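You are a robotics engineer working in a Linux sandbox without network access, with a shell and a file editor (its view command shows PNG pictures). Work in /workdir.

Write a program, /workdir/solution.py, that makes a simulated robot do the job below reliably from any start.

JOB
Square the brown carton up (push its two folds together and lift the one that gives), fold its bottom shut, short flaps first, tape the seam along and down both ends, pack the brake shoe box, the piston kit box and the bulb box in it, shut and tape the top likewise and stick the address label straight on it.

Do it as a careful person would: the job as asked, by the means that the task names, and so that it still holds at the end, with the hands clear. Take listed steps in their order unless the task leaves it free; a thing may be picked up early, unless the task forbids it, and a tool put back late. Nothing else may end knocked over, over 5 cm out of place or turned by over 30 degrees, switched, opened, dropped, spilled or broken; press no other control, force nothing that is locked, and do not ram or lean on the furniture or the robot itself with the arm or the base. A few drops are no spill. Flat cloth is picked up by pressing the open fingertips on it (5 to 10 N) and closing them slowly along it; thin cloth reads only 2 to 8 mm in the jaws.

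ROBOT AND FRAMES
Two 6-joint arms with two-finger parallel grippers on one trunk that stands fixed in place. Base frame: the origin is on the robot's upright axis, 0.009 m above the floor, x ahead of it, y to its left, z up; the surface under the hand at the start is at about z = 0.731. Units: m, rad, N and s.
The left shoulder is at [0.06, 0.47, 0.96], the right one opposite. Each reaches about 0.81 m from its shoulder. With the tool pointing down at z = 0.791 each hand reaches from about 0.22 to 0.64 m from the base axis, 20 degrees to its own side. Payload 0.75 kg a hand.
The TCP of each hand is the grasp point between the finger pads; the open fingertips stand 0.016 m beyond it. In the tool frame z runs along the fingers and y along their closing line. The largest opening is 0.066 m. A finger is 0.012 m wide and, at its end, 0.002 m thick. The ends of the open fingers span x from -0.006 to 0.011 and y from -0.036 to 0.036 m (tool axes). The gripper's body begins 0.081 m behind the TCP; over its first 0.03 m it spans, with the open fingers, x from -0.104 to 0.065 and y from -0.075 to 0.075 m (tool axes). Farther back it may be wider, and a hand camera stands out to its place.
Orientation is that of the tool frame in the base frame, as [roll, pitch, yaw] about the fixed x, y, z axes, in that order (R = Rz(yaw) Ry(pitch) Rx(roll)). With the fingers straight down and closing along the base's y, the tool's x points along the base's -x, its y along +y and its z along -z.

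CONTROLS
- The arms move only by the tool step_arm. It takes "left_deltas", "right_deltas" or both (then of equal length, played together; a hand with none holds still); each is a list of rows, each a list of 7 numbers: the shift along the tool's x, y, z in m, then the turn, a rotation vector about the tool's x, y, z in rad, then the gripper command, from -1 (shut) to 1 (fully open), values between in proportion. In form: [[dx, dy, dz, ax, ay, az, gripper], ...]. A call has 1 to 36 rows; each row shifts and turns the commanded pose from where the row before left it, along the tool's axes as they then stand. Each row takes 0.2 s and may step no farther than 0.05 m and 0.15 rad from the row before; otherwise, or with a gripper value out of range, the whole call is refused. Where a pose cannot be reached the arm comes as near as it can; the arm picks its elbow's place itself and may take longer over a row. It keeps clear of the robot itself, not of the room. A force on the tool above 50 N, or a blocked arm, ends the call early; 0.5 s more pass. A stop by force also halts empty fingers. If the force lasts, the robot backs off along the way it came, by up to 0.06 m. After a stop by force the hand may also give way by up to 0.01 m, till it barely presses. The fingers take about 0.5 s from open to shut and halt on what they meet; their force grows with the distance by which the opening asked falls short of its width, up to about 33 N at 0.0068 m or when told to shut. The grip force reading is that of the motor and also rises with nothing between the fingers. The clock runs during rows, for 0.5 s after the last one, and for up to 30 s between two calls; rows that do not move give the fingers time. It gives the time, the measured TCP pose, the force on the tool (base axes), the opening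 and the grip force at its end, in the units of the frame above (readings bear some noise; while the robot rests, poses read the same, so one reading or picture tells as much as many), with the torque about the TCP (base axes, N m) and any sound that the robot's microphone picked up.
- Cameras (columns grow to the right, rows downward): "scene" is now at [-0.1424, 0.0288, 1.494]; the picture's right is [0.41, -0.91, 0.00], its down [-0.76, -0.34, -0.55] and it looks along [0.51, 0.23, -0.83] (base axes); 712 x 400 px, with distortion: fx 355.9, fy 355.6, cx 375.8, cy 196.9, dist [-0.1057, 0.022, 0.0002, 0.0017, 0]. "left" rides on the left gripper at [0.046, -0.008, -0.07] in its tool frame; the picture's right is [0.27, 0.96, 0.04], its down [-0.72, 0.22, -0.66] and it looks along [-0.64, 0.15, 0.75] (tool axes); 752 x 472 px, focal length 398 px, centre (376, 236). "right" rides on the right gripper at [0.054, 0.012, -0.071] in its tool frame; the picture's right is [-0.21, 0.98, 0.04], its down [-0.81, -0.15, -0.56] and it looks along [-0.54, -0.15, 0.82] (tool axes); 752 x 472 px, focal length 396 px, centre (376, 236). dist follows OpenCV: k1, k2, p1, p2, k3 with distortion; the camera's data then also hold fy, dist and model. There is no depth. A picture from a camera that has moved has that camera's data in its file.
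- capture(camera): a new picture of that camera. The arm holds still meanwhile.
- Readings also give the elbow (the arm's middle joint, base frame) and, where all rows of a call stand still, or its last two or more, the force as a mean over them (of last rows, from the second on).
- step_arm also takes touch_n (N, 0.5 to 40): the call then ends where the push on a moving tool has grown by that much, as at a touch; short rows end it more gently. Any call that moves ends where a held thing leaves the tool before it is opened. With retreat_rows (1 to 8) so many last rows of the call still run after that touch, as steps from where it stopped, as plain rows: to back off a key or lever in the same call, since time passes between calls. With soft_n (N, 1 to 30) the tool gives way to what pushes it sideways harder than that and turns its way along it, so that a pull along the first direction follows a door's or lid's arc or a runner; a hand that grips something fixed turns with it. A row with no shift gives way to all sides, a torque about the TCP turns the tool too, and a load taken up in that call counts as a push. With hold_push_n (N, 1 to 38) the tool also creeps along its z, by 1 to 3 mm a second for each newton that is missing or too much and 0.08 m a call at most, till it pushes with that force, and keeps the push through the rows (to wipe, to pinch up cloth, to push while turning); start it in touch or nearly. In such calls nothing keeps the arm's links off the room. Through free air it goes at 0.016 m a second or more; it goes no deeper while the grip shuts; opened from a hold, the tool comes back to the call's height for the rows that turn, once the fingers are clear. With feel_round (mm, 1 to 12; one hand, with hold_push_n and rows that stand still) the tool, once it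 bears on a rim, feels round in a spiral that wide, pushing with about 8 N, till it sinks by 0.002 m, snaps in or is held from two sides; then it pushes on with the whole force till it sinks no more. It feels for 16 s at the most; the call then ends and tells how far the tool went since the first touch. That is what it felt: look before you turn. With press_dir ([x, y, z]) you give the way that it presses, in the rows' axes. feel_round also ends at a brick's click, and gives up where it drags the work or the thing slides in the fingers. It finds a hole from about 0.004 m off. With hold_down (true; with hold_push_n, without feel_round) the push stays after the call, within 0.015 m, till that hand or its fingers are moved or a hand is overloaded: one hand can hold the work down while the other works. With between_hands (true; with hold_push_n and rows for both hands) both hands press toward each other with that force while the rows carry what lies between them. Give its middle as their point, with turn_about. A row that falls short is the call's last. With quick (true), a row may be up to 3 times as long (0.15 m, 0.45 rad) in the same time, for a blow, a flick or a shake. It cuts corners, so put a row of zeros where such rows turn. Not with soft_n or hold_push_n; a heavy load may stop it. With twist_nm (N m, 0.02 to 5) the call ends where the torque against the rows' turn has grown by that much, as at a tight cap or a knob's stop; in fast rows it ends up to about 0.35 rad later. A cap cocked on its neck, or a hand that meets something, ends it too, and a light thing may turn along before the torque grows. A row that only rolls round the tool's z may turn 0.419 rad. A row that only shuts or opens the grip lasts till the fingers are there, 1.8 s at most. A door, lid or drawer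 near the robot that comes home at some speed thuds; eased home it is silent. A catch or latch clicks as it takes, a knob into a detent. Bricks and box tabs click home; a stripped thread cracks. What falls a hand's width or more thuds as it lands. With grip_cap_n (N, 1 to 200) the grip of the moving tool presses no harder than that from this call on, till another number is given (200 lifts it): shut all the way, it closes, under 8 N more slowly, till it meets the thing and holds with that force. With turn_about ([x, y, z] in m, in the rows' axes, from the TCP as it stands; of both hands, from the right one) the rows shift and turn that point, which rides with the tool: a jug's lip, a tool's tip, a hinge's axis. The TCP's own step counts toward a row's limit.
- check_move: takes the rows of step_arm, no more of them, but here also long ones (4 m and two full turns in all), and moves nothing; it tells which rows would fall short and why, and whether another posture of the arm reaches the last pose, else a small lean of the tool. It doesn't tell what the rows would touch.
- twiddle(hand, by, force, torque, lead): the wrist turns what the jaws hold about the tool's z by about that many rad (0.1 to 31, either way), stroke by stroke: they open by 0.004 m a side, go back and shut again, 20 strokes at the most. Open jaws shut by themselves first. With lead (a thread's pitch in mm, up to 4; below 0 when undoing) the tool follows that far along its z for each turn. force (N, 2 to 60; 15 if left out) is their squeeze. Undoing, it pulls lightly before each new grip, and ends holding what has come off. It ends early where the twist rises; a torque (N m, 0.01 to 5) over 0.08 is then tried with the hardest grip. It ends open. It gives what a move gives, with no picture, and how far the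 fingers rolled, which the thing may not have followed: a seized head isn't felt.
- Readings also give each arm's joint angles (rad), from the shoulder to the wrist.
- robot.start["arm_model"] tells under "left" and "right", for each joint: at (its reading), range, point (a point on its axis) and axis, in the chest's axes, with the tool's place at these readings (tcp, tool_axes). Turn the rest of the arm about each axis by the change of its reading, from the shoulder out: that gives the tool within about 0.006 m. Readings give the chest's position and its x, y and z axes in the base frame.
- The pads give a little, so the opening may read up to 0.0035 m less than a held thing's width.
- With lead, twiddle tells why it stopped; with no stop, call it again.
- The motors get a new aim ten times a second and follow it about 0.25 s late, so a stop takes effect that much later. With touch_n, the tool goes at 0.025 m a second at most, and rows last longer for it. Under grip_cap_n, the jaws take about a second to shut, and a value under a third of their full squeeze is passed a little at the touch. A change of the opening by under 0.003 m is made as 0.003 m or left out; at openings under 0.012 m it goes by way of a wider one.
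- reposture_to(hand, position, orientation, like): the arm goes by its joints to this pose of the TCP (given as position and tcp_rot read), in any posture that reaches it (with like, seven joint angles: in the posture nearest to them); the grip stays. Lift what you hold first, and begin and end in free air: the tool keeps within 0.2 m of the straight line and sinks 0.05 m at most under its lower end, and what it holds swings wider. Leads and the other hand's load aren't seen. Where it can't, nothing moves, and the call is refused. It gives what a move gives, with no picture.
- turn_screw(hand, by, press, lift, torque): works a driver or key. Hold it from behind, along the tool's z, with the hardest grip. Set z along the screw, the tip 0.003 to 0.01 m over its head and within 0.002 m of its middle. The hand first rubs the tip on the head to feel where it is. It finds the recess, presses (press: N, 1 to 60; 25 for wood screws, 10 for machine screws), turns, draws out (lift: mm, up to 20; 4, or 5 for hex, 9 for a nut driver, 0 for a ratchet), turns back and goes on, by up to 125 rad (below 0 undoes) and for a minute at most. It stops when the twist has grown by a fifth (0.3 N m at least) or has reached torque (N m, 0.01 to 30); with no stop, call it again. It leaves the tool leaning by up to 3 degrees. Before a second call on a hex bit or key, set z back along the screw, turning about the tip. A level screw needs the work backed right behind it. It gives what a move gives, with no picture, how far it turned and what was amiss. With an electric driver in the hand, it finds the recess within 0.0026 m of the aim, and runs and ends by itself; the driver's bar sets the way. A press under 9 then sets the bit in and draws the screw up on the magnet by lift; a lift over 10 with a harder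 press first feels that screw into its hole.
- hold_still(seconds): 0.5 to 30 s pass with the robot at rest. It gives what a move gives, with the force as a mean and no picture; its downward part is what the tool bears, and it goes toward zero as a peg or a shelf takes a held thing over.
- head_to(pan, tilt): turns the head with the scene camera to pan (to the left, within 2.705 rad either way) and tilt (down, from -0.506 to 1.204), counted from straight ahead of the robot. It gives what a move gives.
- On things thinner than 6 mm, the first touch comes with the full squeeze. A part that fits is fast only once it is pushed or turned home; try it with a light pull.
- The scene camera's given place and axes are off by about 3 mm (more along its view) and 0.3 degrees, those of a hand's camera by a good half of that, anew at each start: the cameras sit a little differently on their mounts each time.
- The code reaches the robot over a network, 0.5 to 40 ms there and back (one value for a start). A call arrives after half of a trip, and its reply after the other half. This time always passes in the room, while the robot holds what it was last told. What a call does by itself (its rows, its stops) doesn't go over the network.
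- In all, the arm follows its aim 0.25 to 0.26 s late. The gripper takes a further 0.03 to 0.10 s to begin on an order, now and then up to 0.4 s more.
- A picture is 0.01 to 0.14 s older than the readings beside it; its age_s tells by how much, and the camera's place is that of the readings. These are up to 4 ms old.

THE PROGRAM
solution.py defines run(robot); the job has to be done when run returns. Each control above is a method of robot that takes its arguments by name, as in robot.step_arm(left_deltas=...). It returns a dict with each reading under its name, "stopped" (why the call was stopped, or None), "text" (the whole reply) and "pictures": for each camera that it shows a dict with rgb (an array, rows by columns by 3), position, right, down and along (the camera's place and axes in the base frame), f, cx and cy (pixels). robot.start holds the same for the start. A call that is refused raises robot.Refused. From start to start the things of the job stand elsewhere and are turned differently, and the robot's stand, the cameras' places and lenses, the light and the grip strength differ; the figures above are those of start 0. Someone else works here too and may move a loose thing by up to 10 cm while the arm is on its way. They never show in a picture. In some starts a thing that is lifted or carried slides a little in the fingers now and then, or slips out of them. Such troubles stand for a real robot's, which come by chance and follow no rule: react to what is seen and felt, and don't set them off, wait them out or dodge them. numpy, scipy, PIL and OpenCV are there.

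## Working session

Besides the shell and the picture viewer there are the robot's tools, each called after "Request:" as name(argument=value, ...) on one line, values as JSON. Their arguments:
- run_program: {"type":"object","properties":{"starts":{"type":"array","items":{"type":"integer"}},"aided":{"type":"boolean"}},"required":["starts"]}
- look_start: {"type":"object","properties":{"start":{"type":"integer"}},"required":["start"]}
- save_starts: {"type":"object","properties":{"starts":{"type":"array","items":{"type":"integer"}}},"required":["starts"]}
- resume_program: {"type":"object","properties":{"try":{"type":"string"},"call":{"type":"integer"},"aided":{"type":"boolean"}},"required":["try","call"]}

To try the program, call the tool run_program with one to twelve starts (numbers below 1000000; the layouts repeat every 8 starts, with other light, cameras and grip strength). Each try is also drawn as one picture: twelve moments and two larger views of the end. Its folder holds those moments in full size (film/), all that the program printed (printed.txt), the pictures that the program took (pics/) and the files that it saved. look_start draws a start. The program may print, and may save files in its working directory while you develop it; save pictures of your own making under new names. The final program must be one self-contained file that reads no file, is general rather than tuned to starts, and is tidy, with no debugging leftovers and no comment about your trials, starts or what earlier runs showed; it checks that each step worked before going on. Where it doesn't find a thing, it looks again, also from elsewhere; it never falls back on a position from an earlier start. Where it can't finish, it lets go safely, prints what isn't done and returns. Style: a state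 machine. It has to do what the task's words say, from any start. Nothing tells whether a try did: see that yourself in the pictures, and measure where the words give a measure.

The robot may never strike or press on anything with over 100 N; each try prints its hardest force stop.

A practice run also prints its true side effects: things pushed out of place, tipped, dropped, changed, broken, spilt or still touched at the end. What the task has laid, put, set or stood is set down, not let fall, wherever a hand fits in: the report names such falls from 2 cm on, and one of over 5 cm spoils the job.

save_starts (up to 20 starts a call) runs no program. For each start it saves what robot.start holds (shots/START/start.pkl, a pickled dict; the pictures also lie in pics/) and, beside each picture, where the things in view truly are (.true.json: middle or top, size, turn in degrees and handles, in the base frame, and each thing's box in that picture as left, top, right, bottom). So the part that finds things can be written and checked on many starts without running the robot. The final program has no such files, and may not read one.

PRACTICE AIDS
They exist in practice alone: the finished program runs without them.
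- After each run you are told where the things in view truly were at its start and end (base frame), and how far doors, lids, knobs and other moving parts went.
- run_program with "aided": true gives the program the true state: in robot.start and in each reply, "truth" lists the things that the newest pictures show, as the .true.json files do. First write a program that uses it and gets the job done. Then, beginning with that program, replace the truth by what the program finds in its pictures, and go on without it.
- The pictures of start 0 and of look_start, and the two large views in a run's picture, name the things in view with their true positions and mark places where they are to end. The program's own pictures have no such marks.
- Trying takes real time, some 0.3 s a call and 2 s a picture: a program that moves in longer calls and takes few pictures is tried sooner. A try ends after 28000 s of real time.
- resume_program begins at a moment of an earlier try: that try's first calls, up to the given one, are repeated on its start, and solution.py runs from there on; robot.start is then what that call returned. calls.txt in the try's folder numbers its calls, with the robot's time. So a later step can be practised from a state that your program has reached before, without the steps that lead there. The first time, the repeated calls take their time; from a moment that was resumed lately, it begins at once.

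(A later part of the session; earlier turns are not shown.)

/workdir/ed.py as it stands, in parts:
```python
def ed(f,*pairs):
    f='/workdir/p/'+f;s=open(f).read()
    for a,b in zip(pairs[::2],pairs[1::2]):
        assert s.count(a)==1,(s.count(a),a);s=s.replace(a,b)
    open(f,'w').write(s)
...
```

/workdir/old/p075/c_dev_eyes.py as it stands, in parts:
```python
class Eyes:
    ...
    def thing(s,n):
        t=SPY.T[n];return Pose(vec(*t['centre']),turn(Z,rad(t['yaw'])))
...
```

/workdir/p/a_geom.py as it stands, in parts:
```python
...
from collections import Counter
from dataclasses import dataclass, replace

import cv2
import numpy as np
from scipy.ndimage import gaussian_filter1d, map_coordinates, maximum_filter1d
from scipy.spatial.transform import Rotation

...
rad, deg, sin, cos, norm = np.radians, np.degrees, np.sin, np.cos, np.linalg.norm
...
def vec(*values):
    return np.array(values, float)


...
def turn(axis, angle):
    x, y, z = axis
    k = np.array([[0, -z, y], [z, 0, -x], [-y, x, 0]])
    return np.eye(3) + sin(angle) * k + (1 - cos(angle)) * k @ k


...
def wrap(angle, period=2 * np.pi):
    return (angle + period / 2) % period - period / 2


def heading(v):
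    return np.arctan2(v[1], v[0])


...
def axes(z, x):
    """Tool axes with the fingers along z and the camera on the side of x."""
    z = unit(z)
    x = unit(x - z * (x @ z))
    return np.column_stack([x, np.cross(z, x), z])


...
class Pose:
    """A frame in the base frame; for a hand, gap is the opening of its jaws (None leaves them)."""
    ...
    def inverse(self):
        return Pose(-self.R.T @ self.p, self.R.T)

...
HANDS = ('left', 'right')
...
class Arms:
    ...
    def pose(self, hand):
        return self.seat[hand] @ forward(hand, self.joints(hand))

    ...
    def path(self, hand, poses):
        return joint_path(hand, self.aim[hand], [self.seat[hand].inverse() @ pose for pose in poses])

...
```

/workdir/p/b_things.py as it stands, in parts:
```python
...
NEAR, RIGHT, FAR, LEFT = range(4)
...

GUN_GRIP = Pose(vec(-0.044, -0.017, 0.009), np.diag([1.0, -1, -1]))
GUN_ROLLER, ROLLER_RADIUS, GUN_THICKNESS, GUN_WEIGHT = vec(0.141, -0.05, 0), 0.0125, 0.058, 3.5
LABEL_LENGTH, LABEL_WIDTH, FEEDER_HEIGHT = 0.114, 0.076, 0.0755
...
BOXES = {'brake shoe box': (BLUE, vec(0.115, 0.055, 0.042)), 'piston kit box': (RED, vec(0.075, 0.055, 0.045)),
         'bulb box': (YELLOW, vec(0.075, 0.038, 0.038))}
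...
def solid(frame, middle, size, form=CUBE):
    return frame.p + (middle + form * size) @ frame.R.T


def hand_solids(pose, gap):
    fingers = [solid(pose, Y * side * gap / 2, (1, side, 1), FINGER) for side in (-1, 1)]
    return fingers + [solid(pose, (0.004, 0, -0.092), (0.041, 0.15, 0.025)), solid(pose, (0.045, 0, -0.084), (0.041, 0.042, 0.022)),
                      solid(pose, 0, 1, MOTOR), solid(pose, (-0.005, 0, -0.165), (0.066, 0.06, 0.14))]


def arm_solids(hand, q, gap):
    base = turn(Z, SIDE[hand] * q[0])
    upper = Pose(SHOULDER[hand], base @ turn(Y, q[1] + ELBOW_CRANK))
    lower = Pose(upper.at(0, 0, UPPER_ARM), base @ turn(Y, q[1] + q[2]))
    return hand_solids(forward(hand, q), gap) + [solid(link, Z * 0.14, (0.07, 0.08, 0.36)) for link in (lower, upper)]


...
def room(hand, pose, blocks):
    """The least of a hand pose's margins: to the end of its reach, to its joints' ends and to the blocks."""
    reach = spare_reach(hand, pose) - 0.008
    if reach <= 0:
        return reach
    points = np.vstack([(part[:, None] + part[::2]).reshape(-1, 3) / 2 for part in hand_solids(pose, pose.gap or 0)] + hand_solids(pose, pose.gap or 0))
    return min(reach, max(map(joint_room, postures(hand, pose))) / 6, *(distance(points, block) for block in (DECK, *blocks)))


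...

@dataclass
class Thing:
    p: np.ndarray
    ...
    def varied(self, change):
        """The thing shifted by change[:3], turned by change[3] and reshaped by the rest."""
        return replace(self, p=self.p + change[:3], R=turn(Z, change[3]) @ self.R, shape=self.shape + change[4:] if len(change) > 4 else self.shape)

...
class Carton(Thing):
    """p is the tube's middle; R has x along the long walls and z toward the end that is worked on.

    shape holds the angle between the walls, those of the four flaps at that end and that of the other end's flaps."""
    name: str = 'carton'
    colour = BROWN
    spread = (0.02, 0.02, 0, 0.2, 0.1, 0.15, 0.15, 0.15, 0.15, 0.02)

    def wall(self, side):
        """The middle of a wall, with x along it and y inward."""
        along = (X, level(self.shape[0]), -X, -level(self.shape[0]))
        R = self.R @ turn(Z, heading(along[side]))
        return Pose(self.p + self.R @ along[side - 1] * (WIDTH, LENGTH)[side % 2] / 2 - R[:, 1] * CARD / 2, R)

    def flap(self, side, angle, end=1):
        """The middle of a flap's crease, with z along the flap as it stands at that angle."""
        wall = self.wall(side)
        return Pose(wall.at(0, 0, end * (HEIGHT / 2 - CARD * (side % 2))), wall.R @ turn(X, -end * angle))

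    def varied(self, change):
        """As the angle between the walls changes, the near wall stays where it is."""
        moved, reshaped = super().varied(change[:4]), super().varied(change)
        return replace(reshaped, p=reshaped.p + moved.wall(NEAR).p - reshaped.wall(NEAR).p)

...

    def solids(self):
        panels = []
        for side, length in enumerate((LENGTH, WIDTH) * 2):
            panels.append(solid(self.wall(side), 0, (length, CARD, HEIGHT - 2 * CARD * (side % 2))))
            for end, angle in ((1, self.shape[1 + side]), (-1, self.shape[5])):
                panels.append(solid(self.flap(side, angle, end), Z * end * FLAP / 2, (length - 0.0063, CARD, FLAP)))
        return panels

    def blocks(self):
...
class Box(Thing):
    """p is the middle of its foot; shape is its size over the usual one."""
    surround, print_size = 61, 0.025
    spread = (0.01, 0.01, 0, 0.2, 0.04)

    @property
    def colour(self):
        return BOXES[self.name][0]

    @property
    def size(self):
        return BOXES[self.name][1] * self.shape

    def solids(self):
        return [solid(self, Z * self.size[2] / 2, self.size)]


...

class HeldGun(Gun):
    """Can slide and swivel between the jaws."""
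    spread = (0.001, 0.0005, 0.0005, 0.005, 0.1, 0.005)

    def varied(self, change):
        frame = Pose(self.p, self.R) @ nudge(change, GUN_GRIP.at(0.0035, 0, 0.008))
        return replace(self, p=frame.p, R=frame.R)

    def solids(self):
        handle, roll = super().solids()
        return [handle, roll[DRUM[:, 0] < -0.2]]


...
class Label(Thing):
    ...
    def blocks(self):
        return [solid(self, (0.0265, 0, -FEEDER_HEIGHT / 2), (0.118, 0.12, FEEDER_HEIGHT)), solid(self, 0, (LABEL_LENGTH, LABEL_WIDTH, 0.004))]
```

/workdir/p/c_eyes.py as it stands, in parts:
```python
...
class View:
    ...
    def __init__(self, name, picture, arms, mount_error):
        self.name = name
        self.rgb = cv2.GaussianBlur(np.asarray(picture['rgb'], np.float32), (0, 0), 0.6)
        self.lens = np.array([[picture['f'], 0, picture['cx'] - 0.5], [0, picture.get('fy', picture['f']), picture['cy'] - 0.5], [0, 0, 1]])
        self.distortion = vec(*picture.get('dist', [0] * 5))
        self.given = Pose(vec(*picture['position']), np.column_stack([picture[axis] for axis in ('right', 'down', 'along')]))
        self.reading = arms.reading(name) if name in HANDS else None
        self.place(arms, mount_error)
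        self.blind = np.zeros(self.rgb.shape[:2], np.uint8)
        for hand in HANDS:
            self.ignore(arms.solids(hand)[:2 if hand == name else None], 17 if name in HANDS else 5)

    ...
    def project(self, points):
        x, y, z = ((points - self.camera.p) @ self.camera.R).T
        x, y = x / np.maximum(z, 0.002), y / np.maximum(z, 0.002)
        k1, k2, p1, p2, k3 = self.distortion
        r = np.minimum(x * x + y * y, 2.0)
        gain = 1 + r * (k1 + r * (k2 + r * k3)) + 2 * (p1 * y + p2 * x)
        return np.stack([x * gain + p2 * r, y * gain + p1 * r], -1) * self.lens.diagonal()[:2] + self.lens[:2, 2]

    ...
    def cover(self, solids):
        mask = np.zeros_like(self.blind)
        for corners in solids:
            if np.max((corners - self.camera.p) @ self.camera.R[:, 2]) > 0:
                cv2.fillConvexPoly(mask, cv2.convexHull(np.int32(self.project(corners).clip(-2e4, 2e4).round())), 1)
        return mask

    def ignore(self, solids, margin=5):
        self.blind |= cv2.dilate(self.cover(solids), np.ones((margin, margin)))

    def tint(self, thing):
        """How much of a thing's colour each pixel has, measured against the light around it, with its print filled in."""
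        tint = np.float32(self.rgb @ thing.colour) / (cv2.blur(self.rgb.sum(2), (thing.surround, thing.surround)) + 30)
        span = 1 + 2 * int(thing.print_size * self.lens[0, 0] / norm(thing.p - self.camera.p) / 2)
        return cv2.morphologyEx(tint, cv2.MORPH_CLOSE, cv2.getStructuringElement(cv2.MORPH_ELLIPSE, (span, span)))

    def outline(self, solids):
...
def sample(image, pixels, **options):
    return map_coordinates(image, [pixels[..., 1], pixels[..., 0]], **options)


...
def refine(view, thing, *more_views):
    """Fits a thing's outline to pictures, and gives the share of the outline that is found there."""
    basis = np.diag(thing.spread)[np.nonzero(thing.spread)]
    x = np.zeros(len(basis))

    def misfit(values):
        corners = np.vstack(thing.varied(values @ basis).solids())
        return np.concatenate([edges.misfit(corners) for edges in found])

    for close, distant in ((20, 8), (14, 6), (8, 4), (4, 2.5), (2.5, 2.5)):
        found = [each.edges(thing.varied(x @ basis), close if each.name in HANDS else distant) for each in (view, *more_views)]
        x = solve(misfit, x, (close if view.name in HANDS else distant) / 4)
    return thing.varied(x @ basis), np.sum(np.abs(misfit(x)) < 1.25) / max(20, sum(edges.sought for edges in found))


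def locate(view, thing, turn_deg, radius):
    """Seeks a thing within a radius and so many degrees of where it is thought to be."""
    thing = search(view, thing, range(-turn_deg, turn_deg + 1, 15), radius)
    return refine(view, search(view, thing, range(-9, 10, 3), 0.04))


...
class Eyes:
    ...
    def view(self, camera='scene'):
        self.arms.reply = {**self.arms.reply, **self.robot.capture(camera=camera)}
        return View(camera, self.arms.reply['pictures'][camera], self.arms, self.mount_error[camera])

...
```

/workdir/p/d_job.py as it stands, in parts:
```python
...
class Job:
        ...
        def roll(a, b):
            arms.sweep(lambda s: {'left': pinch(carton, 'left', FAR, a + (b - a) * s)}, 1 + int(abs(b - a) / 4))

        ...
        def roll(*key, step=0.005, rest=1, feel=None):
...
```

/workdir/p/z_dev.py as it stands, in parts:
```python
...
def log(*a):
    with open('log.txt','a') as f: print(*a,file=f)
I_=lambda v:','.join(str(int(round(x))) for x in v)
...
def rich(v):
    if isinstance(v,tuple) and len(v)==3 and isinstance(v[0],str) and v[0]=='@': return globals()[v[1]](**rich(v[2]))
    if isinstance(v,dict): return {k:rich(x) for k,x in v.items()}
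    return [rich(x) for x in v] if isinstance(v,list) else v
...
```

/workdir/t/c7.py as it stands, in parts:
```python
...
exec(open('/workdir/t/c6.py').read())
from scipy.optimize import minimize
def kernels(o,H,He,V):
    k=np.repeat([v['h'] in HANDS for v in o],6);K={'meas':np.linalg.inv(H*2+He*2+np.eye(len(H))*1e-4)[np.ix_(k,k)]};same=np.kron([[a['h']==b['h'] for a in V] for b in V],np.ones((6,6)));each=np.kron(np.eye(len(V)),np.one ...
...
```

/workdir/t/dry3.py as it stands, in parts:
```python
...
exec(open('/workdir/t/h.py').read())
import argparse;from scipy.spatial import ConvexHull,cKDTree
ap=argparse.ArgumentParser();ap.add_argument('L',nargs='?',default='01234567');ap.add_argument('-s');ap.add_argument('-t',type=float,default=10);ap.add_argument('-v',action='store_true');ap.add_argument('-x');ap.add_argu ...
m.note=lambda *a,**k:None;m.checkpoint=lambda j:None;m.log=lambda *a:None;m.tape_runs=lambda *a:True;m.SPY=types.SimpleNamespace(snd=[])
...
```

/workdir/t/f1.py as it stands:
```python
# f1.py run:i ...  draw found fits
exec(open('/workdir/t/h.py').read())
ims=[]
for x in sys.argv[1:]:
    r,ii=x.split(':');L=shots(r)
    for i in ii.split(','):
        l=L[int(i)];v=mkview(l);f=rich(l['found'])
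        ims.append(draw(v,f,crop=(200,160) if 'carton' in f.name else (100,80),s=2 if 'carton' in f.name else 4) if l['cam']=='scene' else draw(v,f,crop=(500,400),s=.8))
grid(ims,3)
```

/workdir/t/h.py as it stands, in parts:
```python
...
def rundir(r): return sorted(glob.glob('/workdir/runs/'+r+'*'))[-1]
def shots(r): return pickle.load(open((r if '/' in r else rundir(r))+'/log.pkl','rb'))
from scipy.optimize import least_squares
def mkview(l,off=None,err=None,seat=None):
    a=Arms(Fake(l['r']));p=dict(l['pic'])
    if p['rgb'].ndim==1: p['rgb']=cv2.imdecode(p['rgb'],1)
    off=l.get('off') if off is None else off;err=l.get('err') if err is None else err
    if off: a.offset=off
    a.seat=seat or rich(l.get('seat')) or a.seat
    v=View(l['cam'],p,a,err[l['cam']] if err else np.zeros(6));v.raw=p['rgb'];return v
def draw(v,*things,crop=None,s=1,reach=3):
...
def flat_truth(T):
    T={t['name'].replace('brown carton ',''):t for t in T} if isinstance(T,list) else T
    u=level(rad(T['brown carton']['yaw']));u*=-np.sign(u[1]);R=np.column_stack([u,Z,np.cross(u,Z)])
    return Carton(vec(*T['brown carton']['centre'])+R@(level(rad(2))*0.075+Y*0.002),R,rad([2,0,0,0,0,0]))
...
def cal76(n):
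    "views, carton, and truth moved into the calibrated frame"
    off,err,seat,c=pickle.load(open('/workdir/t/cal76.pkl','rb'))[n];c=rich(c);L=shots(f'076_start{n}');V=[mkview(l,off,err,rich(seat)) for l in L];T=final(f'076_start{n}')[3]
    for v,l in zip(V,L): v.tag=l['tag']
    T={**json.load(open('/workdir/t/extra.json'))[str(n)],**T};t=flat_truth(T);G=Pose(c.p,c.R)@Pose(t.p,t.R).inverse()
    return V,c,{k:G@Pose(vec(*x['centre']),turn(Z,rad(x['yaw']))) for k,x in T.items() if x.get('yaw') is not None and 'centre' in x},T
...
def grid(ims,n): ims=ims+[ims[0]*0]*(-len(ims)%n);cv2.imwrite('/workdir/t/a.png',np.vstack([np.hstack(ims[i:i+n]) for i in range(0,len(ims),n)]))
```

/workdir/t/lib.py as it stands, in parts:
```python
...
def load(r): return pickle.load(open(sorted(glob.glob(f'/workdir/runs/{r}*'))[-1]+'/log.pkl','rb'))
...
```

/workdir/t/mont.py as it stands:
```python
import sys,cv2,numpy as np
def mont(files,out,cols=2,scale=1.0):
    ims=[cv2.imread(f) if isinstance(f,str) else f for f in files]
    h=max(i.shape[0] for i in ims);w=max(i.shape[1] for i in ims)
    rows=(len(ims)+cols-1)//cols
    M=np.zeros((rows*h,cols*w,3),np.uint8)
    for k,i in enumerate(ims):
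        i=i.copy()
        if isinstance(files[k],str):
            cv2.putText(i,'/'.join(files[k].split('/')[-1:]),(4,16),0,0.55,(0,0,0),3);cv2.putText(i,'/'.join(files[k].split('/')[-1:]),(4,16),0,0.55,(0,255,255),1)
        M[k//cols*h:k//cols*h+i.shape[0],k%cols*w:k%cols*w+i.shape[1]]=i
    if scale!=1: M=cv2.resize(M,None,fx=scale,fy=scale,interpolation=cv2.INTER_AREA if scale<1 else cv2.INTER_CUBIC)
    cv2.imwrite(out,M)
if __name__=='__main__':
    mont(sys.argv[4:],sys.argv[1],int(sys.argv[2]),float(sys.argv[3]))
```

```bash
cd /workdir; ./LD 088_start17 | tail -7; ./LD 088_start19 | tail -7; OPENBLAS_NUM_THREADS=1 python3 t/f1.py 088_start17:68,71 088_start19:68,71 088_start16:69,89
```

```text
== 15 pick_box call 255 t=506
  [68] look brake(301,315,749,-70) by(0,0,0) 54 0.60 l(-1,0,0) w43 r(0,0,0) w43 | bro(430,-37,801)-89/90
  [69] look pisto(384,294,749,-79) by(0,0,0) 55 0.68 | 
  [70] look bulb (451,300,749,-91) by(0,0,0) 55 0.68 | 
  [71] look brake(301,318,749,-68) by(0,3,2) 52 0.35 l(0,-1,1) w66 | 
  [72] TROUBLE the brake shoe box is not to be seen as it should stand | 
== 16 recover call 261 t=510
== 15 pick_box call 261 t=506
  [68] look brake(324,258,732,-78) by(7,-4,-1) 51 0.62 l(0,-2,-1) w42 r(0,-1,-1) w43 | bro(438,-41,785)-89/90
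  [69] look pisto(394,316,732,-76) by(-4,-2,2) 62 0.88 | 
  [70] look bulb (474,276,732,-90) by(-2,1,0) 61 0.68 | 
  [71] look brake(316,278,732,-77) by(-8,20,1) 50 0.38 l(-2,0,0) w66 | 
  [72] TROUBLE the brake shoe box is not to be seen as it should stand | 
== 16 recover call 267 t=510
```

View /workdir/t/a.png

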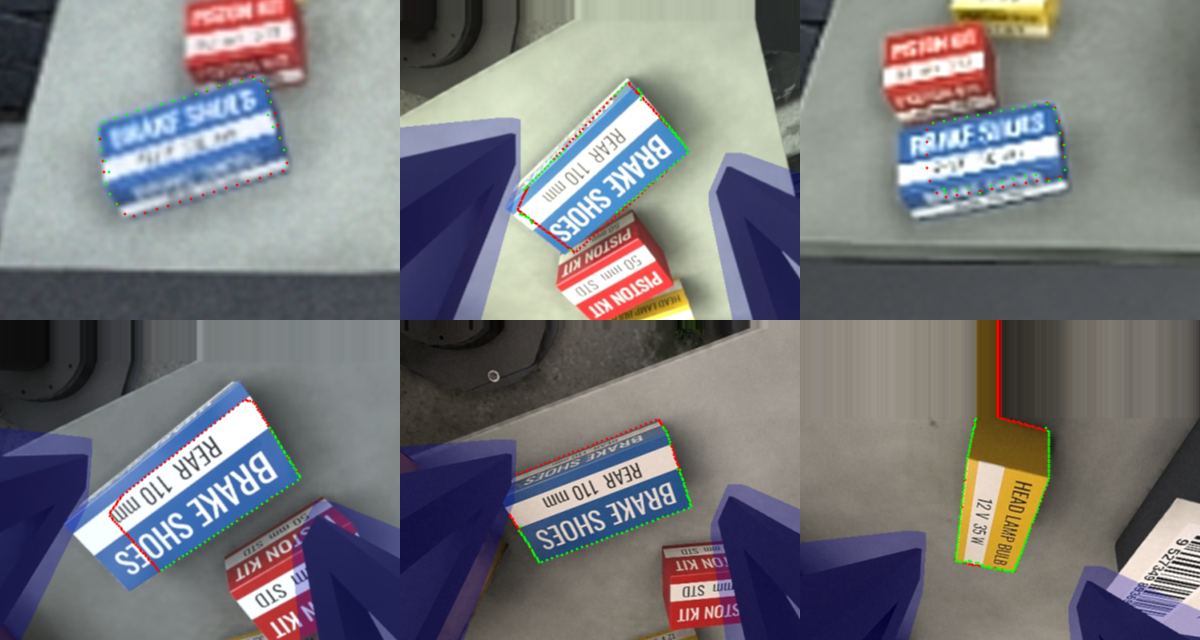

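```bash
cd /workdir && ls shots | tr '\n' ' '; cat > t/q1.py <<'E'
exec(open('/workdir/t/h.py').read())
for d in sorted(glob.glob('/workdir/shots/*'),key=lambda d:int(d.split('/')[-1]))[:40]:
    T={}
    for f in glob.glob(d+'/pics/*.true.json'):
        j=json.load(open(f));j=j if isinstance(j,list) else j.get('things',j)
        T.update({t['name']:t for t in j})
    print(d.split('/')[-1],*[f"{n[:3]}({I_(vec(*T[n]['centre'][:2])*1000)}){T[n]['yaw']:.0f} {I_(vec(*T[n]['size'])/BOXES[n][1]*100)}" for n in BOXES if n in T])
print([(v.name[0],v.tag) for v in cal76(0)[0]][17:])
E
OPENBLAS_NUM_THREADS=1 python3 t/q1.py
```

```text
0 1 10 11 12 13 14 15 2 3 4 5 6 7 8 9 0 bra(369,165)-101 93,93,93 pis(481,194)-119 93,93,93 bul(538,120)-104 93,92,92
1 bra(297,317)-70 97,96,98 pis(380,297)-79 97,96,98 bul(448,305)-91 97,97,97
2 bra(481,220)-77 100,100,100 pis(571,183)-102 100,100,100 bul(650,227)-93 100,100,100
3 bra(302,265)-77 108,107,107 pis(388,317)-77 108,107,107 bul(465,276)-92 108,108,108
4 bra(404,141)-93 104,105,105 pis(570,72)48 104,105,104 bul(506,171)95 104,105,105
5 bra(664,99)97 93,93,93 pis(432,139)97 93,93,93 bul(569,195)-89 93,92,92
6 bra(476,147)62 108,107,107 pis(391,169)65 108,107,107 bul(555,93)-115 108,108,108
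7 bra(383,111)-89 96,96,95 pis(535,115)61 96,96,96 bul(459,134)67 96,95,95
8 bra(369,165)-101 93,93,93 pis(481,194)-119 93,93,93 bul(538,120)-104 93,92,92
9 bra(297,317)-70 97,96,98 pis(380,297)-79 97,96,98 bul(448,305)-91 97,97,97
10 bra(481,220)-77 100,100,100 pis(571,183)-102 100,100,100 bul(650,227)-93 100,100,100
11 bra(302,265)-77 108,107,107 pis(388,317)-77 108,107,107 bul(465,276)-92 108,108,108
12 bra(404,141)-93 104,105,105 pis(570,72)48 104,105,104 bul(506,171)95 104,105,105
13 bra(664,99)97 93,93,93 pis(432,139)97 93,93,93 bul(569,195)-89 93,92,92
14 bra(476,147)62 108,107,107 pis(391,169)65 108,107,107 bul(555,93)-115 108,108,108
15 bra(383,111)-89 96,96,95 pis(535,115)61 96,96,96 bul(459,134)67 96,95,95
[('r', 'red tape gun'), ('r', 'red tape gun'), ('l', 'brake shoe box'), ('l', 'piston kit box'), ('l', 'bulb box')]
```

```bash
cd /workdir && ./LD 088_start16 -p | sed -n '/== 19/,/== 20/p'; python3 t/v.py -r 088_start16 -i=88,89,90,91,87,92 -s 0.55
```

```text
== 19 pick_box call 306 t=594
  [87] look bulb (542,123,731,77) by(0,0,0) 51 0.68 l(330,350,1122) lag(0,0,-2) F(-1,0,-6) w60 | 
  [88] look bulb (540,123,731,77) by(-1,0,0) 52 0.90 l(487,163,873) lag(0,-1,-2) F(-9,6,0) w66 | 
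room 0.007585214865201979 0.05045770171707729
  [89] look bulb (541,123,731,76) by(0,-1,0) 52 0.80 l(552,168,844) lag(-1,1,-2) F(-13,5,0) w50 | confirm
   around l(548,136,780) lag(-5,-5,-20) F(-34,25,22) w46 | 
  [90] grip l(544,129,764) lag(-2,3,-4) F(-14,8,3) w35 | 
  [91] lifted l(547,143,825) lag(-1,1,2) F(14,-7,-3) w35 | 
== 20 place_box call 316 t=610
```

View /workdir/t/a.png

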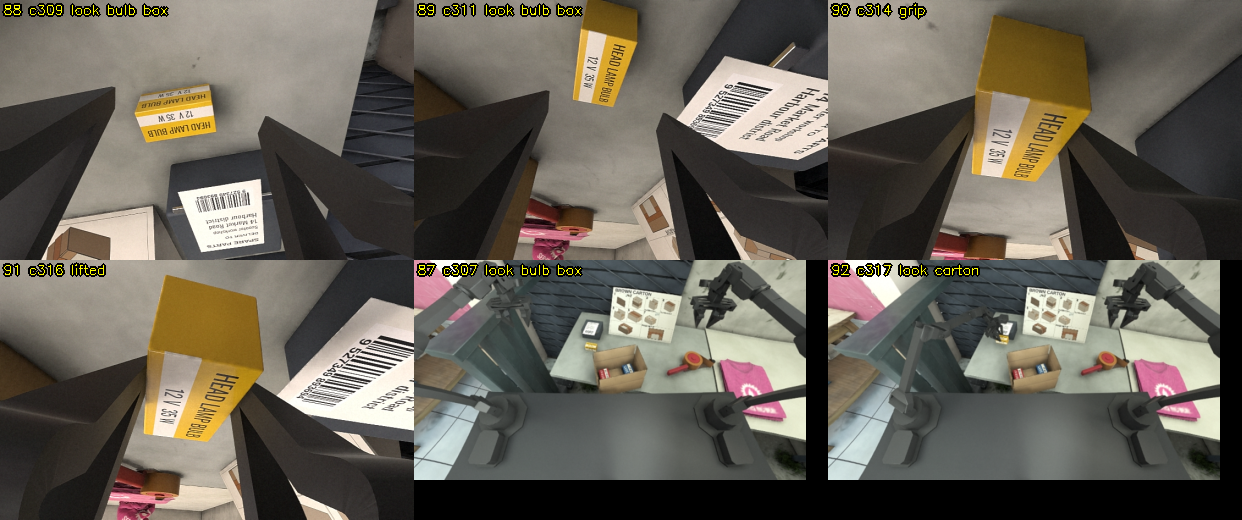

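```bash
cd /workdir && cat ed.py && cat > /tmp/e.py <<'E'
from ed import *
import re
s=open('p/b_things.py').read()
s=s[:s.index('class HeldGun')]+s[s.index('@dataclass\nclass Label'):]
open('p/b_things.py','w').write(s)
ed('b_things.py',
"""    points = np.vstack([(part[:, None] + part[::2]).reshape(-1, 3) / 2 for part in hand_solids(pose, pose.gap or 0)] + hand_solids(pose, pose.gap or 0))
""","""    points = solid(pose, 0, 1, hand_points(round(pose.gap or 0, 3)))
""",
"def arm_solids(","""@cache
def hand_points(gap):
    \"\"\"Spots along the edges of a hand, in its own axes.\"\"\"
    faces = np.vstack([part[ConvexHull(part).simplices] for part in hand_solids(Pose(np.zeros(3), np.eye(3)), gap)])
    return np.unique(np.linspace(faces, np.roll(faces, 1, 1), 9).reshape(-1, 3).round(4), axis=0)


def arm_solids(""",
"""        return [solid(self, (0.0265, 0, -FEEDER_HEIGHT / 2), (0.118, 0.12, FEEDER_HEIGHT)), solid(self, 0, (LABEL_LENGTH, LABEL_WIDTH, 0.004))]""",
"""        parts = (0.0265, 0.118, 0.12), (0, LABEL_LENGTH, LABEL_WIDTH)
        return [solid(self, (x, 0, -FEEDER_HEIGHT / 2), (length, width, FEEDER_HEIGHT)) for x, length, width in parts]""",
"GUN_GRIP = Pose(vec(-0.044, -0.017, 0.009)","GUN_GRIP = Pose(vec(-0.041, -0.017, 0.009)",
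"0.15, 0.15, 0.15, 0.15, 0.02)","0.15, 0.15, 0.15, 0.15, 0.04)",
"(-1, self.shape[5])):","(-1, self.shape[5] if side == NEAR else np.pi / 2 * (self.shape[5] > 1))):",
"and that of the other end's flaps.","and that of the other end's near flap.",
"surround, print_size = 61, 0.025","surround, print_size = 61, 0.04")
ed('a_geom.py',"from dataclasses import dataclass, replace\n","from dataclasses import dataclass, replace\nfrom functools import cache\n","from scipy.spatial.transform","from scipy.spatial import ConvexHull\nfrom scipy.spatial.transform")
E
PYTHONPATH=. python3 /tmp/e.py
cat > t/bx.py <<'E'
# box fit test: bx.py [scene|left] [-d]
exec(open('/workdir/t/h.py').read())
def data():
    for n in range(8):
        V,c,P,T=cal76(n)
        for v in V[-6:]:
            if v.name!='right':
                v.ignore(c.solids())
                for b in BOXES:
                    if v.name=='scene' or v.tag==b: yield f'{n}',v,b,P[b],T[b]
    for d in sorted(glob.glob('/workdir/runs/0*')):
        if d.split('/')[-1]<'088' or not os.path.exists(d+'/log.pkl'): continue
        L=shots(d)
        if L[0]['tag']!='survey' or not L[0]['truth']: continue
        l=[l for l in L if l['tag']=='look carton'][0];c=rich(l['job'])['carton'];t=flat_truth(l['truth']);G=Pose(c.p,c.R)@Pose(t.p,t.R).inverse();done=set()
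        for l in L:
            b=l['tag'][5:] if isinstance(l['tag'],str) else ''
            if b in BOXES and (l['cam']=='left' or b not in done):
                done.add(b);t=[t for t in l['truth'] if t['name']==b]
                if t: yield d.split('start')[-1],mkview(l),b,G@Pose(vec(*t[0]['centre']),turn(Z,rad(t[0]['yaw']))),t[0]
rng=np.random.default_rng(0);ims=[];out={}
for n,v,b,P,t in data():
    if v.name!=sys.argv[1]: continue
    true=Box(P.p-Z*t['size'][2]/2,P.R,t['size'][0]/BOXES[b][1][0],b);t0=time.time()
    g=replace(true,shape=1.0).varied(vec(*rng.uniform(-.015,.015,2),0,rng.uniform(-.1,.1)))
    f,share=refine(v,g)
    if share<0.85: f,share=max((f,share),locate(v,g,30,0.14),key=lambda x:x[1])
    out.setdefault(n,[]).append(f"{b[:3]} {I_((f.p-true.p)[:2]*1000)} {deg(wrap(heading(f.R[:,0])-heading(true.R[:,0]),np.pi)):.0f}d {float(np.ravel(f.shape-true.shape)[0])*100:.0f}% {share:.2f} {time.time()-t0:.0f}s |")
    ims.append(draw(v,f,crop=(80,64),s=2) if v.name=='scene' else draw(v,f,crop=(320,256),s=.5))
for n,o in out.items(): print(n,*o)
grid(ims,8)
E
python3 - <<'E'
import sys;sys.path.insert(0,'/workdir')
from ed import *
ed('c_eyes.py','''        tint = np.float32(self.rgb @ thing.colour) / (cv2.blur(self.rgb.sum(2), (thing.surround, thing.surround)) + 30)
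        span = 1 + 2 * int(thing.print_size * self.lens[0, 0] / norm(thing.p - self.camera.p) / 2)
        return cv2.morphologyEx(tint, cv2.MORPH_CLOSE, cv2.getStructuringElement(cv2.MORPH_ELLIPSE, (span, span)))
''','''        if thing.name not in self.tints:
            tint = np.float32(self.rgb @ thing.colour) / (cv2.blur(self.rgb.sum(2), (thing.surround, thing.surround)) + 30)
            span = 1 + 2 * int(thing.print_size * self.lens[0, 0] / norm(thing.p - self.camera.p) / 2)
            self.tints[thing.name] = cv2.morphologyEx(tint, cv2.MORPH_CLOSE, cv2.getStructuringElement(cv2.MORPH_ELLIPSE, (span, span)))
        return self.tints[thing.name]
''','''        self.name = name
''','''        self.name, self.tints = name, {}
''')
E
export OPENBLAS_NUM_THREADS=1; python3 t/bx.py scene; python3 t/bx.py left
```

```text
def ed(f,*pairs):
    f='/workdir/p/'+f;s=open(f).read()
    for a,b in zip(pairs[::2],pairs[1::2]):
        assert s.count(a)==1,(s.count(a),a);s=s.replace(a,b)
    open(f,'w').write(s)
def put(f,text):
    "replace the def (or class) that text begins with, up to the next one at the same level"
    import re
    f='/workdir/p/'+f;s=open(f).read();text=text.strip('\n');head=re.match(r' *(def|class) \w+[(:]',text).group(0);ind=len(head)-len(head.lstrip())
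    assert s.count('\n'+head)==1,head
    i=s.index('\n'+head)+1;m=re.search(r'\n+(?=\n {0,%d}\S)'%ind,s[i:]);j=i+m.start() if m else len(s.rstrip('\n'))
    open(f,'w').write(s[:i]+text+s[j:])Traceback (most recent call last):
  File "/workdir/t/bx.py", line 22, in <module>
    for n,v,b,P,t in data():
                     ~~~~^^
  File "/workdir/t/bx.py", line 15, in data
    l=[l for l in L if l['tag']=='look carton'][0];c=rich(l['job'])['carton'];t=flat_truth(l['truth']);G=Pose(c.p,c.R)@Pose(t.p,t.R).inverse();done=set()
                                                                                ~~~~~~~~~~^^^^^^^^^^^^
  File "<string>", line 28, in flat_truth
KeyError: 'brown carton'
Traceback (most recent call last):
  File "/workdir/t/bx.py", line 22, in <module>
    for n,v,b,P,t in data():
                     ~~~~^^
  File "/workdir/t/bx.py", line 15, in data
    l=[l for l in L if l['tag']=='look carton'][0];c=rich(l['job'])['carton'];t=flat_truth(l['truth']);G=Pose(c.p,c.R)@Pose(t.p,t.R).inverse();done=set()
                                                                                ~~~~~~~~~~^^^^^^^^^^^^
  File "<string>", line 28, in flat_truth
KeyError: 'brown carton'
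```

View /workdir/t/a.png

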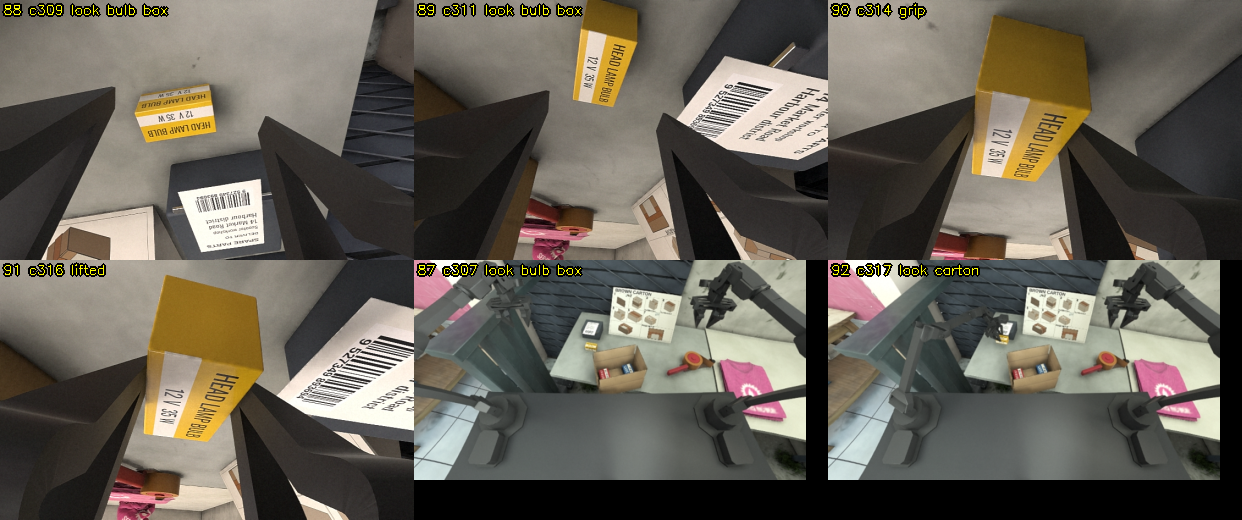

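```bash
cd /workdir && cat >> t/h.py <<'E'
def gauge(L):
    "map from the true frame into the calibrated one, for a run that began with the survey"
    i=[i for i,l in enumerate(L) if l['tag']=='look carton'][0];c=rich(L[i]['job'])['carton'];t=flat_truth([t for l in L[:i+1] for t in l['truth']])
    return Pose(c.p,c.R)@Pose(t.p,t.R).inverse()
E
sed -i "s/^        l=\[l for l in L if l\['tag'\]=='look carton'\].*/        G=gauge(L);done=set()/" t/bx.py; export OPENBLAS_NUM_THREADS=1; python3 t/bx.py scene; python3 t/bx.py left
```

```text
4 bra 10,-6 0d -13% 0.75 0s | pis 2,-1 -0d -0% 1.00 0s | bul 3,1 0d 1% 1.00 0s |
5 bra 1,2 0d 0% 0.94 0s | pis -1,0 1d -0% 1.00 0s | bul -2,1 1d -1% 0.67 1s |
16 bra 0,3 1d -5% 0.66 0s | pis -4,0 1d -1% 0.74 1s | bul -2,2 2d -1% 0.64 1s |
17 bra 1,1 0d -2% 0.64 1s | pis 2,1 1d -1% 0.65 1s | bul 0,-1 0d -1% 0.68 0s |
19 bra 2,1 0d -3% 0.60 0s | pis 1,0 -0d -3% 0.71 1s | bul 2,0 2d -3% 0.68 0s |
0 bra 1,-1 0d -2% 0.57 1s | pis 2,-2 1d -2% 0.89 0s | bul 2,-1 1d -2% 0.90 0s |
1 bra 0,1 -0d -1% 0.67 1s | pis 0,1 -0d -2% 0.80 1s | bul 0,0 -0d -3% 0.91 0s |
2 bra -5,1 1d -2% 0.88 0s | pis -4,3 1d -2% 0.89 0s | bul -5,5 0d -2% 0.97 0s |
3 bra 3,-2 -0d -4% 0.43 1s | pis 1,1 -1d -2% 0.90 0s | bul 1,0 0d -2% 0.92 0s |
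4 bra 1,1 -0d -1% 0.92 0s | bul 2,2 -0d -1% 0.96 0s |
5 pis -3,1 0d -2% 0.94 0s | bul -4,3 -0d -2% 0.97 0s |
6 bra 4,0 -0d -2% 0.83 1s | pis 4,0 -0d -2% 0.88 0s | bul 3,-1 -1d -2% 0.92 0s |
7 bra -1,-2 0d -1% 0.75 1s | pis -1,0 0d -2% 0.88 0s | bul 0,-1 -0d -2% 0.95 0s |
16 bra -3,1 0d -2% 0.60 1s | bra -2,0 0d -2% 0.89 1s | pis -3,1 0d -2% 0.86 0s | pis -2,1 0d -2% 0.85 1s | bul -2,3 1d -3% 0.95 0s | bul -1,2 1d -3% 0.81 1s |
17 bra -2,2 -0d -2% 0.59 1s |
19 bra 2,3 -0d -5% 0.67 1s |
```

```bash
cd /workdir && sed -i 's/for v in V\[-6:\]:/for v in V[12:]:/' t/bx.py && cat > t/q1.py <<'E'
s=open('/workdir/t/bx.py').read();exec(s[:s.index('rng=')])
ims=[]
for n,v,b,P,t in data():
    if b[:3]=='bra' and (n,v.name) in(('3','left'),('19','left'),('17','left'),('4','scene')):
        true=Box(P.p-Z*t['size'][2]/2,P.R,t['size'][0]/BOXES[b][1][0],b);f,_=locate(v,replace(true,shape=1.0),30,.14)
        w,s=(300,1) if v.name=='left' else (75,4)
        ims+=[draw(v,f,crop=(w,w),s=s),cut(cv2.cvtColor(np.uint8(np.clip(v.tint(f)*1000+50,0,255)),cv2.COLOR_GRAY2BGR),v.project(f.p),w,w,s)]
grid(ims[::2]+ims[1::2],4)
E
OPENBLAS_NUM_THREADS=1 python3 t/q1.py
```

```text
(no output)
```

View /workdir/t/a.png

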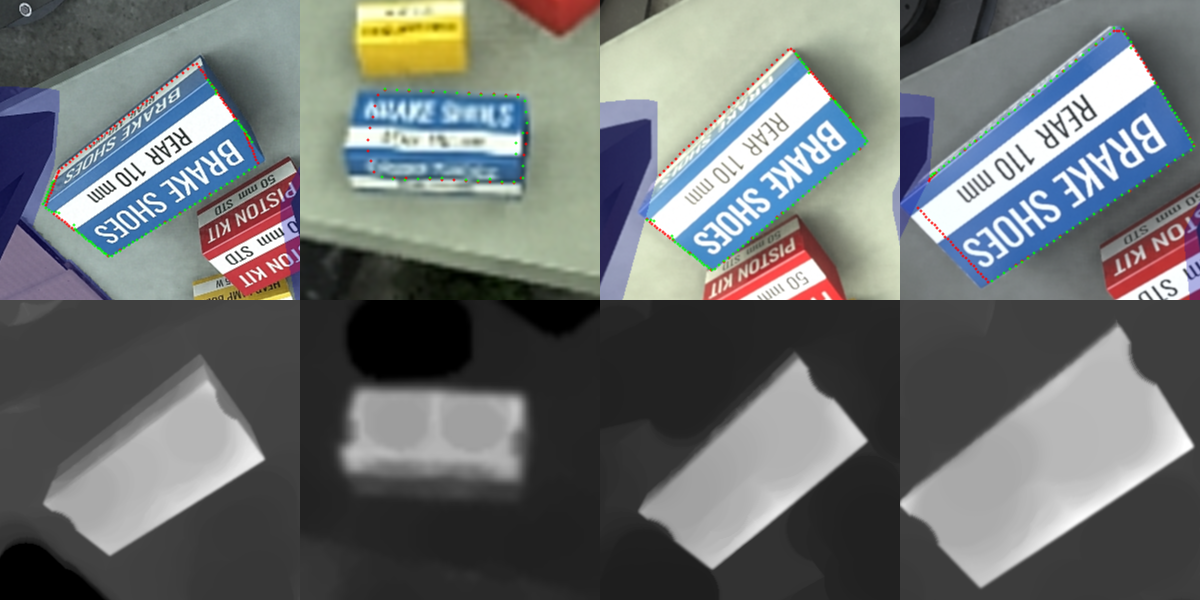

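```bash
cd /workdir && python3 - <<'E'
import sys;sys.path.insert(0,'/workdir')
from ed import *
ed('b_things.py','''    def solids(self):
        return [solid(self, Z * self.size[2] / 2, self.size)]
''','''    def solids(self):
        """The parts that are in its colour: the upper half and both ends."""
        parts = [((0, 0, 0.75), (1, 1, 0.5))] + [((x, 0, 0.5), (0, 1, 1)) for x in (-0.5, 0.5)]
        return [solid(self, self.size * middle, self.size * size) for middle, size in parts]

    def blocks(self):
        return [solid(self, Z * self.size[2] / 2, self.size)]
''',"61, 0.04","61, 0.035")
E
export OPENBLAS_NUM_THREADS=1; sed -i 's/ {time.time()-t0:.0f}s//' t/bx.py; python3 t/bx.py scene; python3 t/bx.py left
```

```text
0 bra -3,-1 0d -2% 0.69 | pis -3,-1 0d -2% 0.80 | bul -3,0 1d -1% 0.86 |
1 bra 0,0 0d -1% 0.79 | pis 0,-1 1d -0% 0.79 | bul 1,-1 -0d -3% 0.88 |
2 bra -4,0 1d -0% 0.90 | pis -4,2 3d -0% 0.89 | bul -4,3 1d -0% 0.83 |
3 bra 1,1 1d -2% 0.73 | pis -1,-1 1d -1% 0.81 | bul 0,0 -1d -2% 0.84 |
4 bra 1,0 0d -1% 0.84 | pis 3,-1 -1d -1% 0.80 | bul -15,-2 -0d -3% 0.87 |
5 bra -20,0 1d -1% 0.73 | pis -17,-2 2d -1% 0.71 | bul -2,1 0d -2% 0.85 |
6 bra 0,-2 0d -2% 0.74 | pis 1,-1 -0d -2% 0.70 | bul 0,-1 -1d -2% 0.88 |
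7 bra -2,-1 -0d -1% 0.72 | pis -2,-1 -0d -1% 0.77 | bul -13,-2 20d 3% 0.62 |
16 bra -2,2 1d -4% 0.86 | pis -3,0 0d -2% 0.89 | bul -1,2 2d -3% 0.86 |
17 bra 0,1 -0d -2% 0.78 | pis 0,0 2d -0% 0.78 | bul 1,0 -1d -2% 0.86 |
19 bra 2,1 0d -3% 0.71 | pis 0,-1 1d -1% 0.86 | bul 0,-1 0d -2% 0.88 |
0 bra 1,-1 0d -1% 0.65 | pis 1,-2 0d -2% 0.80 | bul 2,-1 1d -2% 0.80 |
1 bra 0,1 0d -1% 0.71 | pis 0,1 -0d -2% 0.71 | bul 0,0 -0d -3% 0.67 |
2 bra -5,1 0d -2% 0.71 | pis -5,3 1d -2% 0.75 | bul -5,5 0d -2% 0.85 |
3 bra 1,0 0d -1% 0.69 | pis 1,1 -1d -2% 0.82 | bul 1,0 0d -1% 0.69 |
4 bra 1,1 -0d -1% 0.77 | bul 1,2 -0d -1% 0.72 |
5 pis -3,1 0d -2% 0.73 | bul -4,3 -0d -2% 0.88 |
6 bra 4,0 0d -3% 0.61 | pis -4,4 -0d -2% 0.44 | bul 3,-1 -1d -2% 0.70 |
7 bra -1,-2 0d -1% 0.79 | pis -1,0 0d -2% 0.68 | bul 0,-1 -0d -2% 0.68 |
16 bra -3,1 0d -2% 0.66 | bra -2,0 0d -2% 0.84 | pis -3,2 0d -2% 0.80 | pis -2,1 0d -2% 0.85 | bul -2,3 1d -3% 0.84 | bul -1,2 1d -3% 0.82 |
17 bra -2,2 -0d -2% 0.64 |
19 bra 1,0 -0d -1% 0.63 |
```

```bash
cd /workdir && python3 - <<'E'
import sys;sys.path.insert(0,'/workdir')
from ed import *
ed('b_things.py','''        """The parts that are in its colour: the upper half and both ends."""
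        parts = [((0, 0, 0.75), (1, 1, 0.5))] + [((x, 0, 0.5), (0, 1, 1)) for x in (-0.5, 0.5)]
        return [solid(self, self.size * middle, self.size * size) for middle, size in parts]

    def blocks(self):
''','')
E
cat > t/q1.py <<'E'
s=open('/workdir/t/bx.py').read();exec(s[:s.index('rng=')])
ims=[]
for n,v,b,P,t in data():
    if v.name=='scene' and n in('5','7','19','3'):
        f=Box(P.p-Z*t['size'][2]/2,P.R,t['size'][0]/BOXES[b][1][0],b);w,s=60,3.4
        ims+=[np.vstack([cut(v.raw[...,::-1].copy(),v.project(f.p+Z*.02),w,42,s),cut(cv2.cvtColor(np.uint8(np.clip(v.tint(f)*1000+50,0,255)),cv2.COLOR_GRAY2BGR),v.project(f.p+Z*.02),w,42,s)])]
grid(ims,6)
E
OPENBLAS_NUM_THREADS=1 python3 t/q1.py
```

```text
(no output)
```

View /workdir/t/a.png

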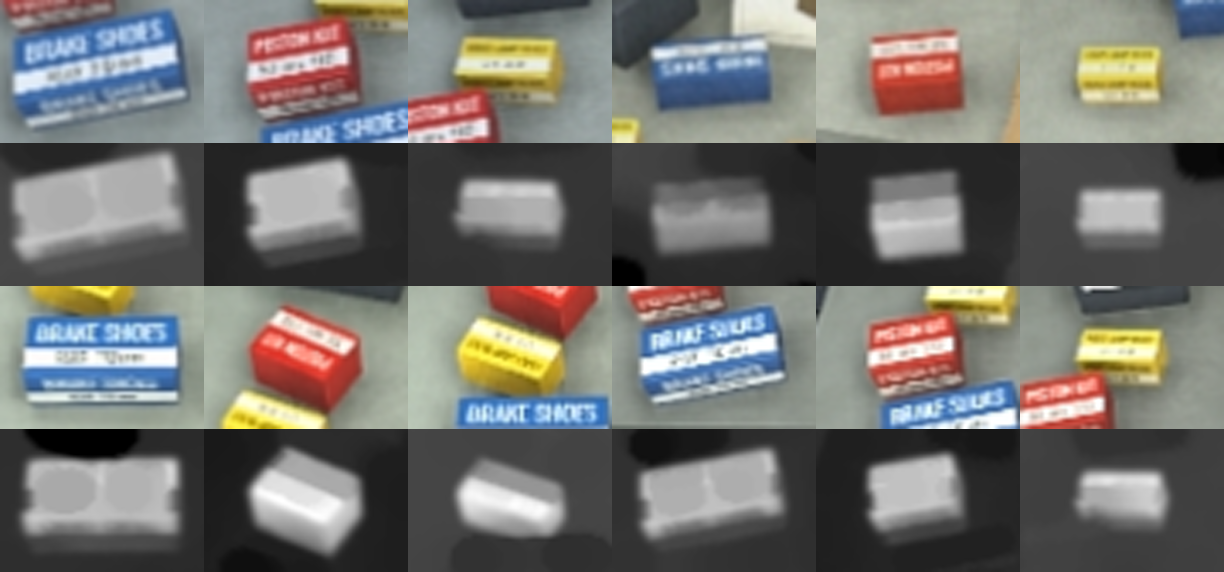

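```bash
cd /workdir && python3 - <<'E'
import sys;sys.path.insert(0,'/workdir')
from ed import *
ed('b_things.py','''        return [solid(self, Z * self.size[2] / 2, self.size)]
''','''        return [solid(self, Z * self.size[2] / 2, self.size)]

    def patches(self, eye):
        """How much colour its parts add: its top and its front bear white letters and a white band."""
        parts = [(1, (0, 0, 0.5), (1, 1, 1)), (-1, (0, -0.2, 1), (1, 0.38, 0)), (-0.3, (0, 0.23, 1), (0.88, 0.26, 0))]
        if (eye - self.p) @ self.R[:, 1] < -self.size[1] / 2:
            parts += [(-1, (0, -0.5, 0.3), (1, 0, 0.38)), (-0.3, (0, -0.5, 0.73), (0.88, 0, 0.26))]
        return [(shade, solid(self, self.size * middle, self.size * size)) for shade, middle, size in parts]
''',"    surround, print_size = 61, 0.035\n","    surround, likeness = 7, 0.75\n")
ed('c_eyes.py','''def locate(''','''def match(view, box):
    """Fits a box's print to a picture, either way round, and gives how well the two agree."""
    stride = 3 if view.name in HANDS else 1
    window = view.cover([solid(box, Z * 0.02, box.size + (0.06, 0.06, 0))]) > view.blind
    pixels = np.argwhere(window[::stride, ::stride])[:, ::-1] * stride
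    if len(pixels) < 200:
        return box, 0.0
    tint = sample(cv2.blur(view.tint(box), (stride, stride)), pixels, order=0)
    tint = np.maximum(tint, np.median(tint))

    def placed(values):
        return replace(box, shape=1.0).varied(np.insert(values, 2, 0) * box.spread)

    def unlikeness(values):
        picture = np.zeros(len(pixels))
        for shade, corners in placed(values).patches(view.camera.p):
            sides = ConvexHull(view.project(corners), qhull_options='QJ').equations
            picture += shade * np.clip(0.5 - np.max(sides[:, :2] @ pixels.T + sides[:, 2:], axis=0) / (2 + stride), 0, 1)
        picture -= picture.mean()
        return 0.001 * values[3] ** 2 - picture @ tint / (norm(picture) * norm(tint - tint.mean()) + 1e-9)

    starts = [vec(0, 0, angle / box.spread[3], 0) + np.eye(5, 4) - 0.2 for angle in (0, np.pi)]
    best = min((minimize(unlikeness, start[0], method='Nelder-Mead', options={'initial_simplex': start, 'xatol': 0.02}) for start in starts), key=lambda fit: fit.fun)
    return placed(best.x), -best.fun


def locate(''','''    basis = np.diag(thing.spread)''','''    if isinstance(thing, Box):
        return match(view, thing)
    basis = np.diag(thing.spread)''')
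ed('a_geom.py',"from scipy.spatial import","from scipy.optimize import minimize\nfrom scipy.spatial import")
E
export OPENBLAS_NUM_THREADS=1; time python3 t/bx.py scene; time python3 t/bx.py left
```

```text
0 bra -3,-1 0d -2% 0.95 | pis -3,-1 1d -2% 0.97 | bul -3,1 1d -1% 0.96 |
1 bra 0,0 0d -0% 0.95 | pis 1,0 -0d -1% 0.96 | bul 0,-1 0d -1% 0.95 |
2 bra -5,0 0d -1% 0.97 | pis -4,3 0d -2% 0.96 | bul -4,4 2d -1% 0.93 |
3 bra 1,1 0d -2% 0.94 | pis 0,0 0d -3% 0.96 | bul 0,0 1d -2% 0.96 |
4 bra 1,1 -0d -2% 0.95 | pis 3,-1 -1d -3% 0.98 | bul 3,1 -1d -1% 0.99 |
5 bra 0,3 0d -2% 0.96 | pis -1,1 0d -2% 0.98 | bul -4,2 0d -1% 0.97 |
6 bra 2,-2 0d -6% 0.94 | pis 2,-1 -0d -4% 0.98 | bul 0,0 -1d -2% 0.97 |
7 bra -3,-1 -0d -1% 0.95 | pis -2,-1 1d -2% 0.98 | bul 1,0 4d -3% 0.96 |
16 bra -4,1 1d -1% 0.96 | pis -4,1 1d -2% 0.97 | bul -3,2 2d -2% 0.91 |
17 bra 0,1 -0d -1% 0.96 | pis 1,1 0d -1% 0.95 | bul 1,0 -1d -1% 0.95 |
19 bra 0,1 0d -2% 0.95 | pis 0,-1 -0d -3% 0.96 | bul 0,0 0d -1% 0.95 |
0 bra 2,-1 0d -2% 0.83 | pis 2,-2 1d -2% 0.89 | bul 2,-1 1d -2% 0.96 |
1 bra 0,1 -0d -2% 0.85 | pis 1,0 -1d -3% 0.88 | bul 0,0 -0d -3% 0.96 |
2 bra -4,2 1d -3% 0.88 | pis -4,3 1d -2% 0.90 | bul -5,5 -0d -2% 0.97 |
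3 bra 1,0 -0d -2% 0.84 | pis 1,1 -1d -3% 0.89 | bul 1,1 -0d -2% 0.95 |
4 bra 1,2 -0d -2% 0.86 | bul 2,2 -0d -2% 0.96 |
5 pis -2,1 0d -3% 0.92 | bul -4,3 -0d -2% 0.96 |
6 bra 5,0 0d -3% 0.89 | pis 5,0 -0d -2% 0.94 | bul 3,-1 -1d -2% 0.96 |
7 bra -1,-2 -0d -2% 0.85 | pis 0,-1 0d -2% 0.93 | bul 0,-1 0d -2% 0.95 |
16 bra -2,2 0d -3% 0.86 | bra -2,1 0d -1% 0.82 | pis -2,1 0d -3% 0.90 | pis -2,1 -0d -2% 0.92 | bul -2,3 1d -3% 0.97 | bul -1,3 0d -3% 0.96 |
17 bra -2,2 -0d -3% 0.86 |
19 bra 1,1 -0d -2% 0.85 |
real	0m5.949s
user	0m5.375s
sys	0m0.418s

real	0m9.716s
user	0m9.418s
sys	0m0.230s
```

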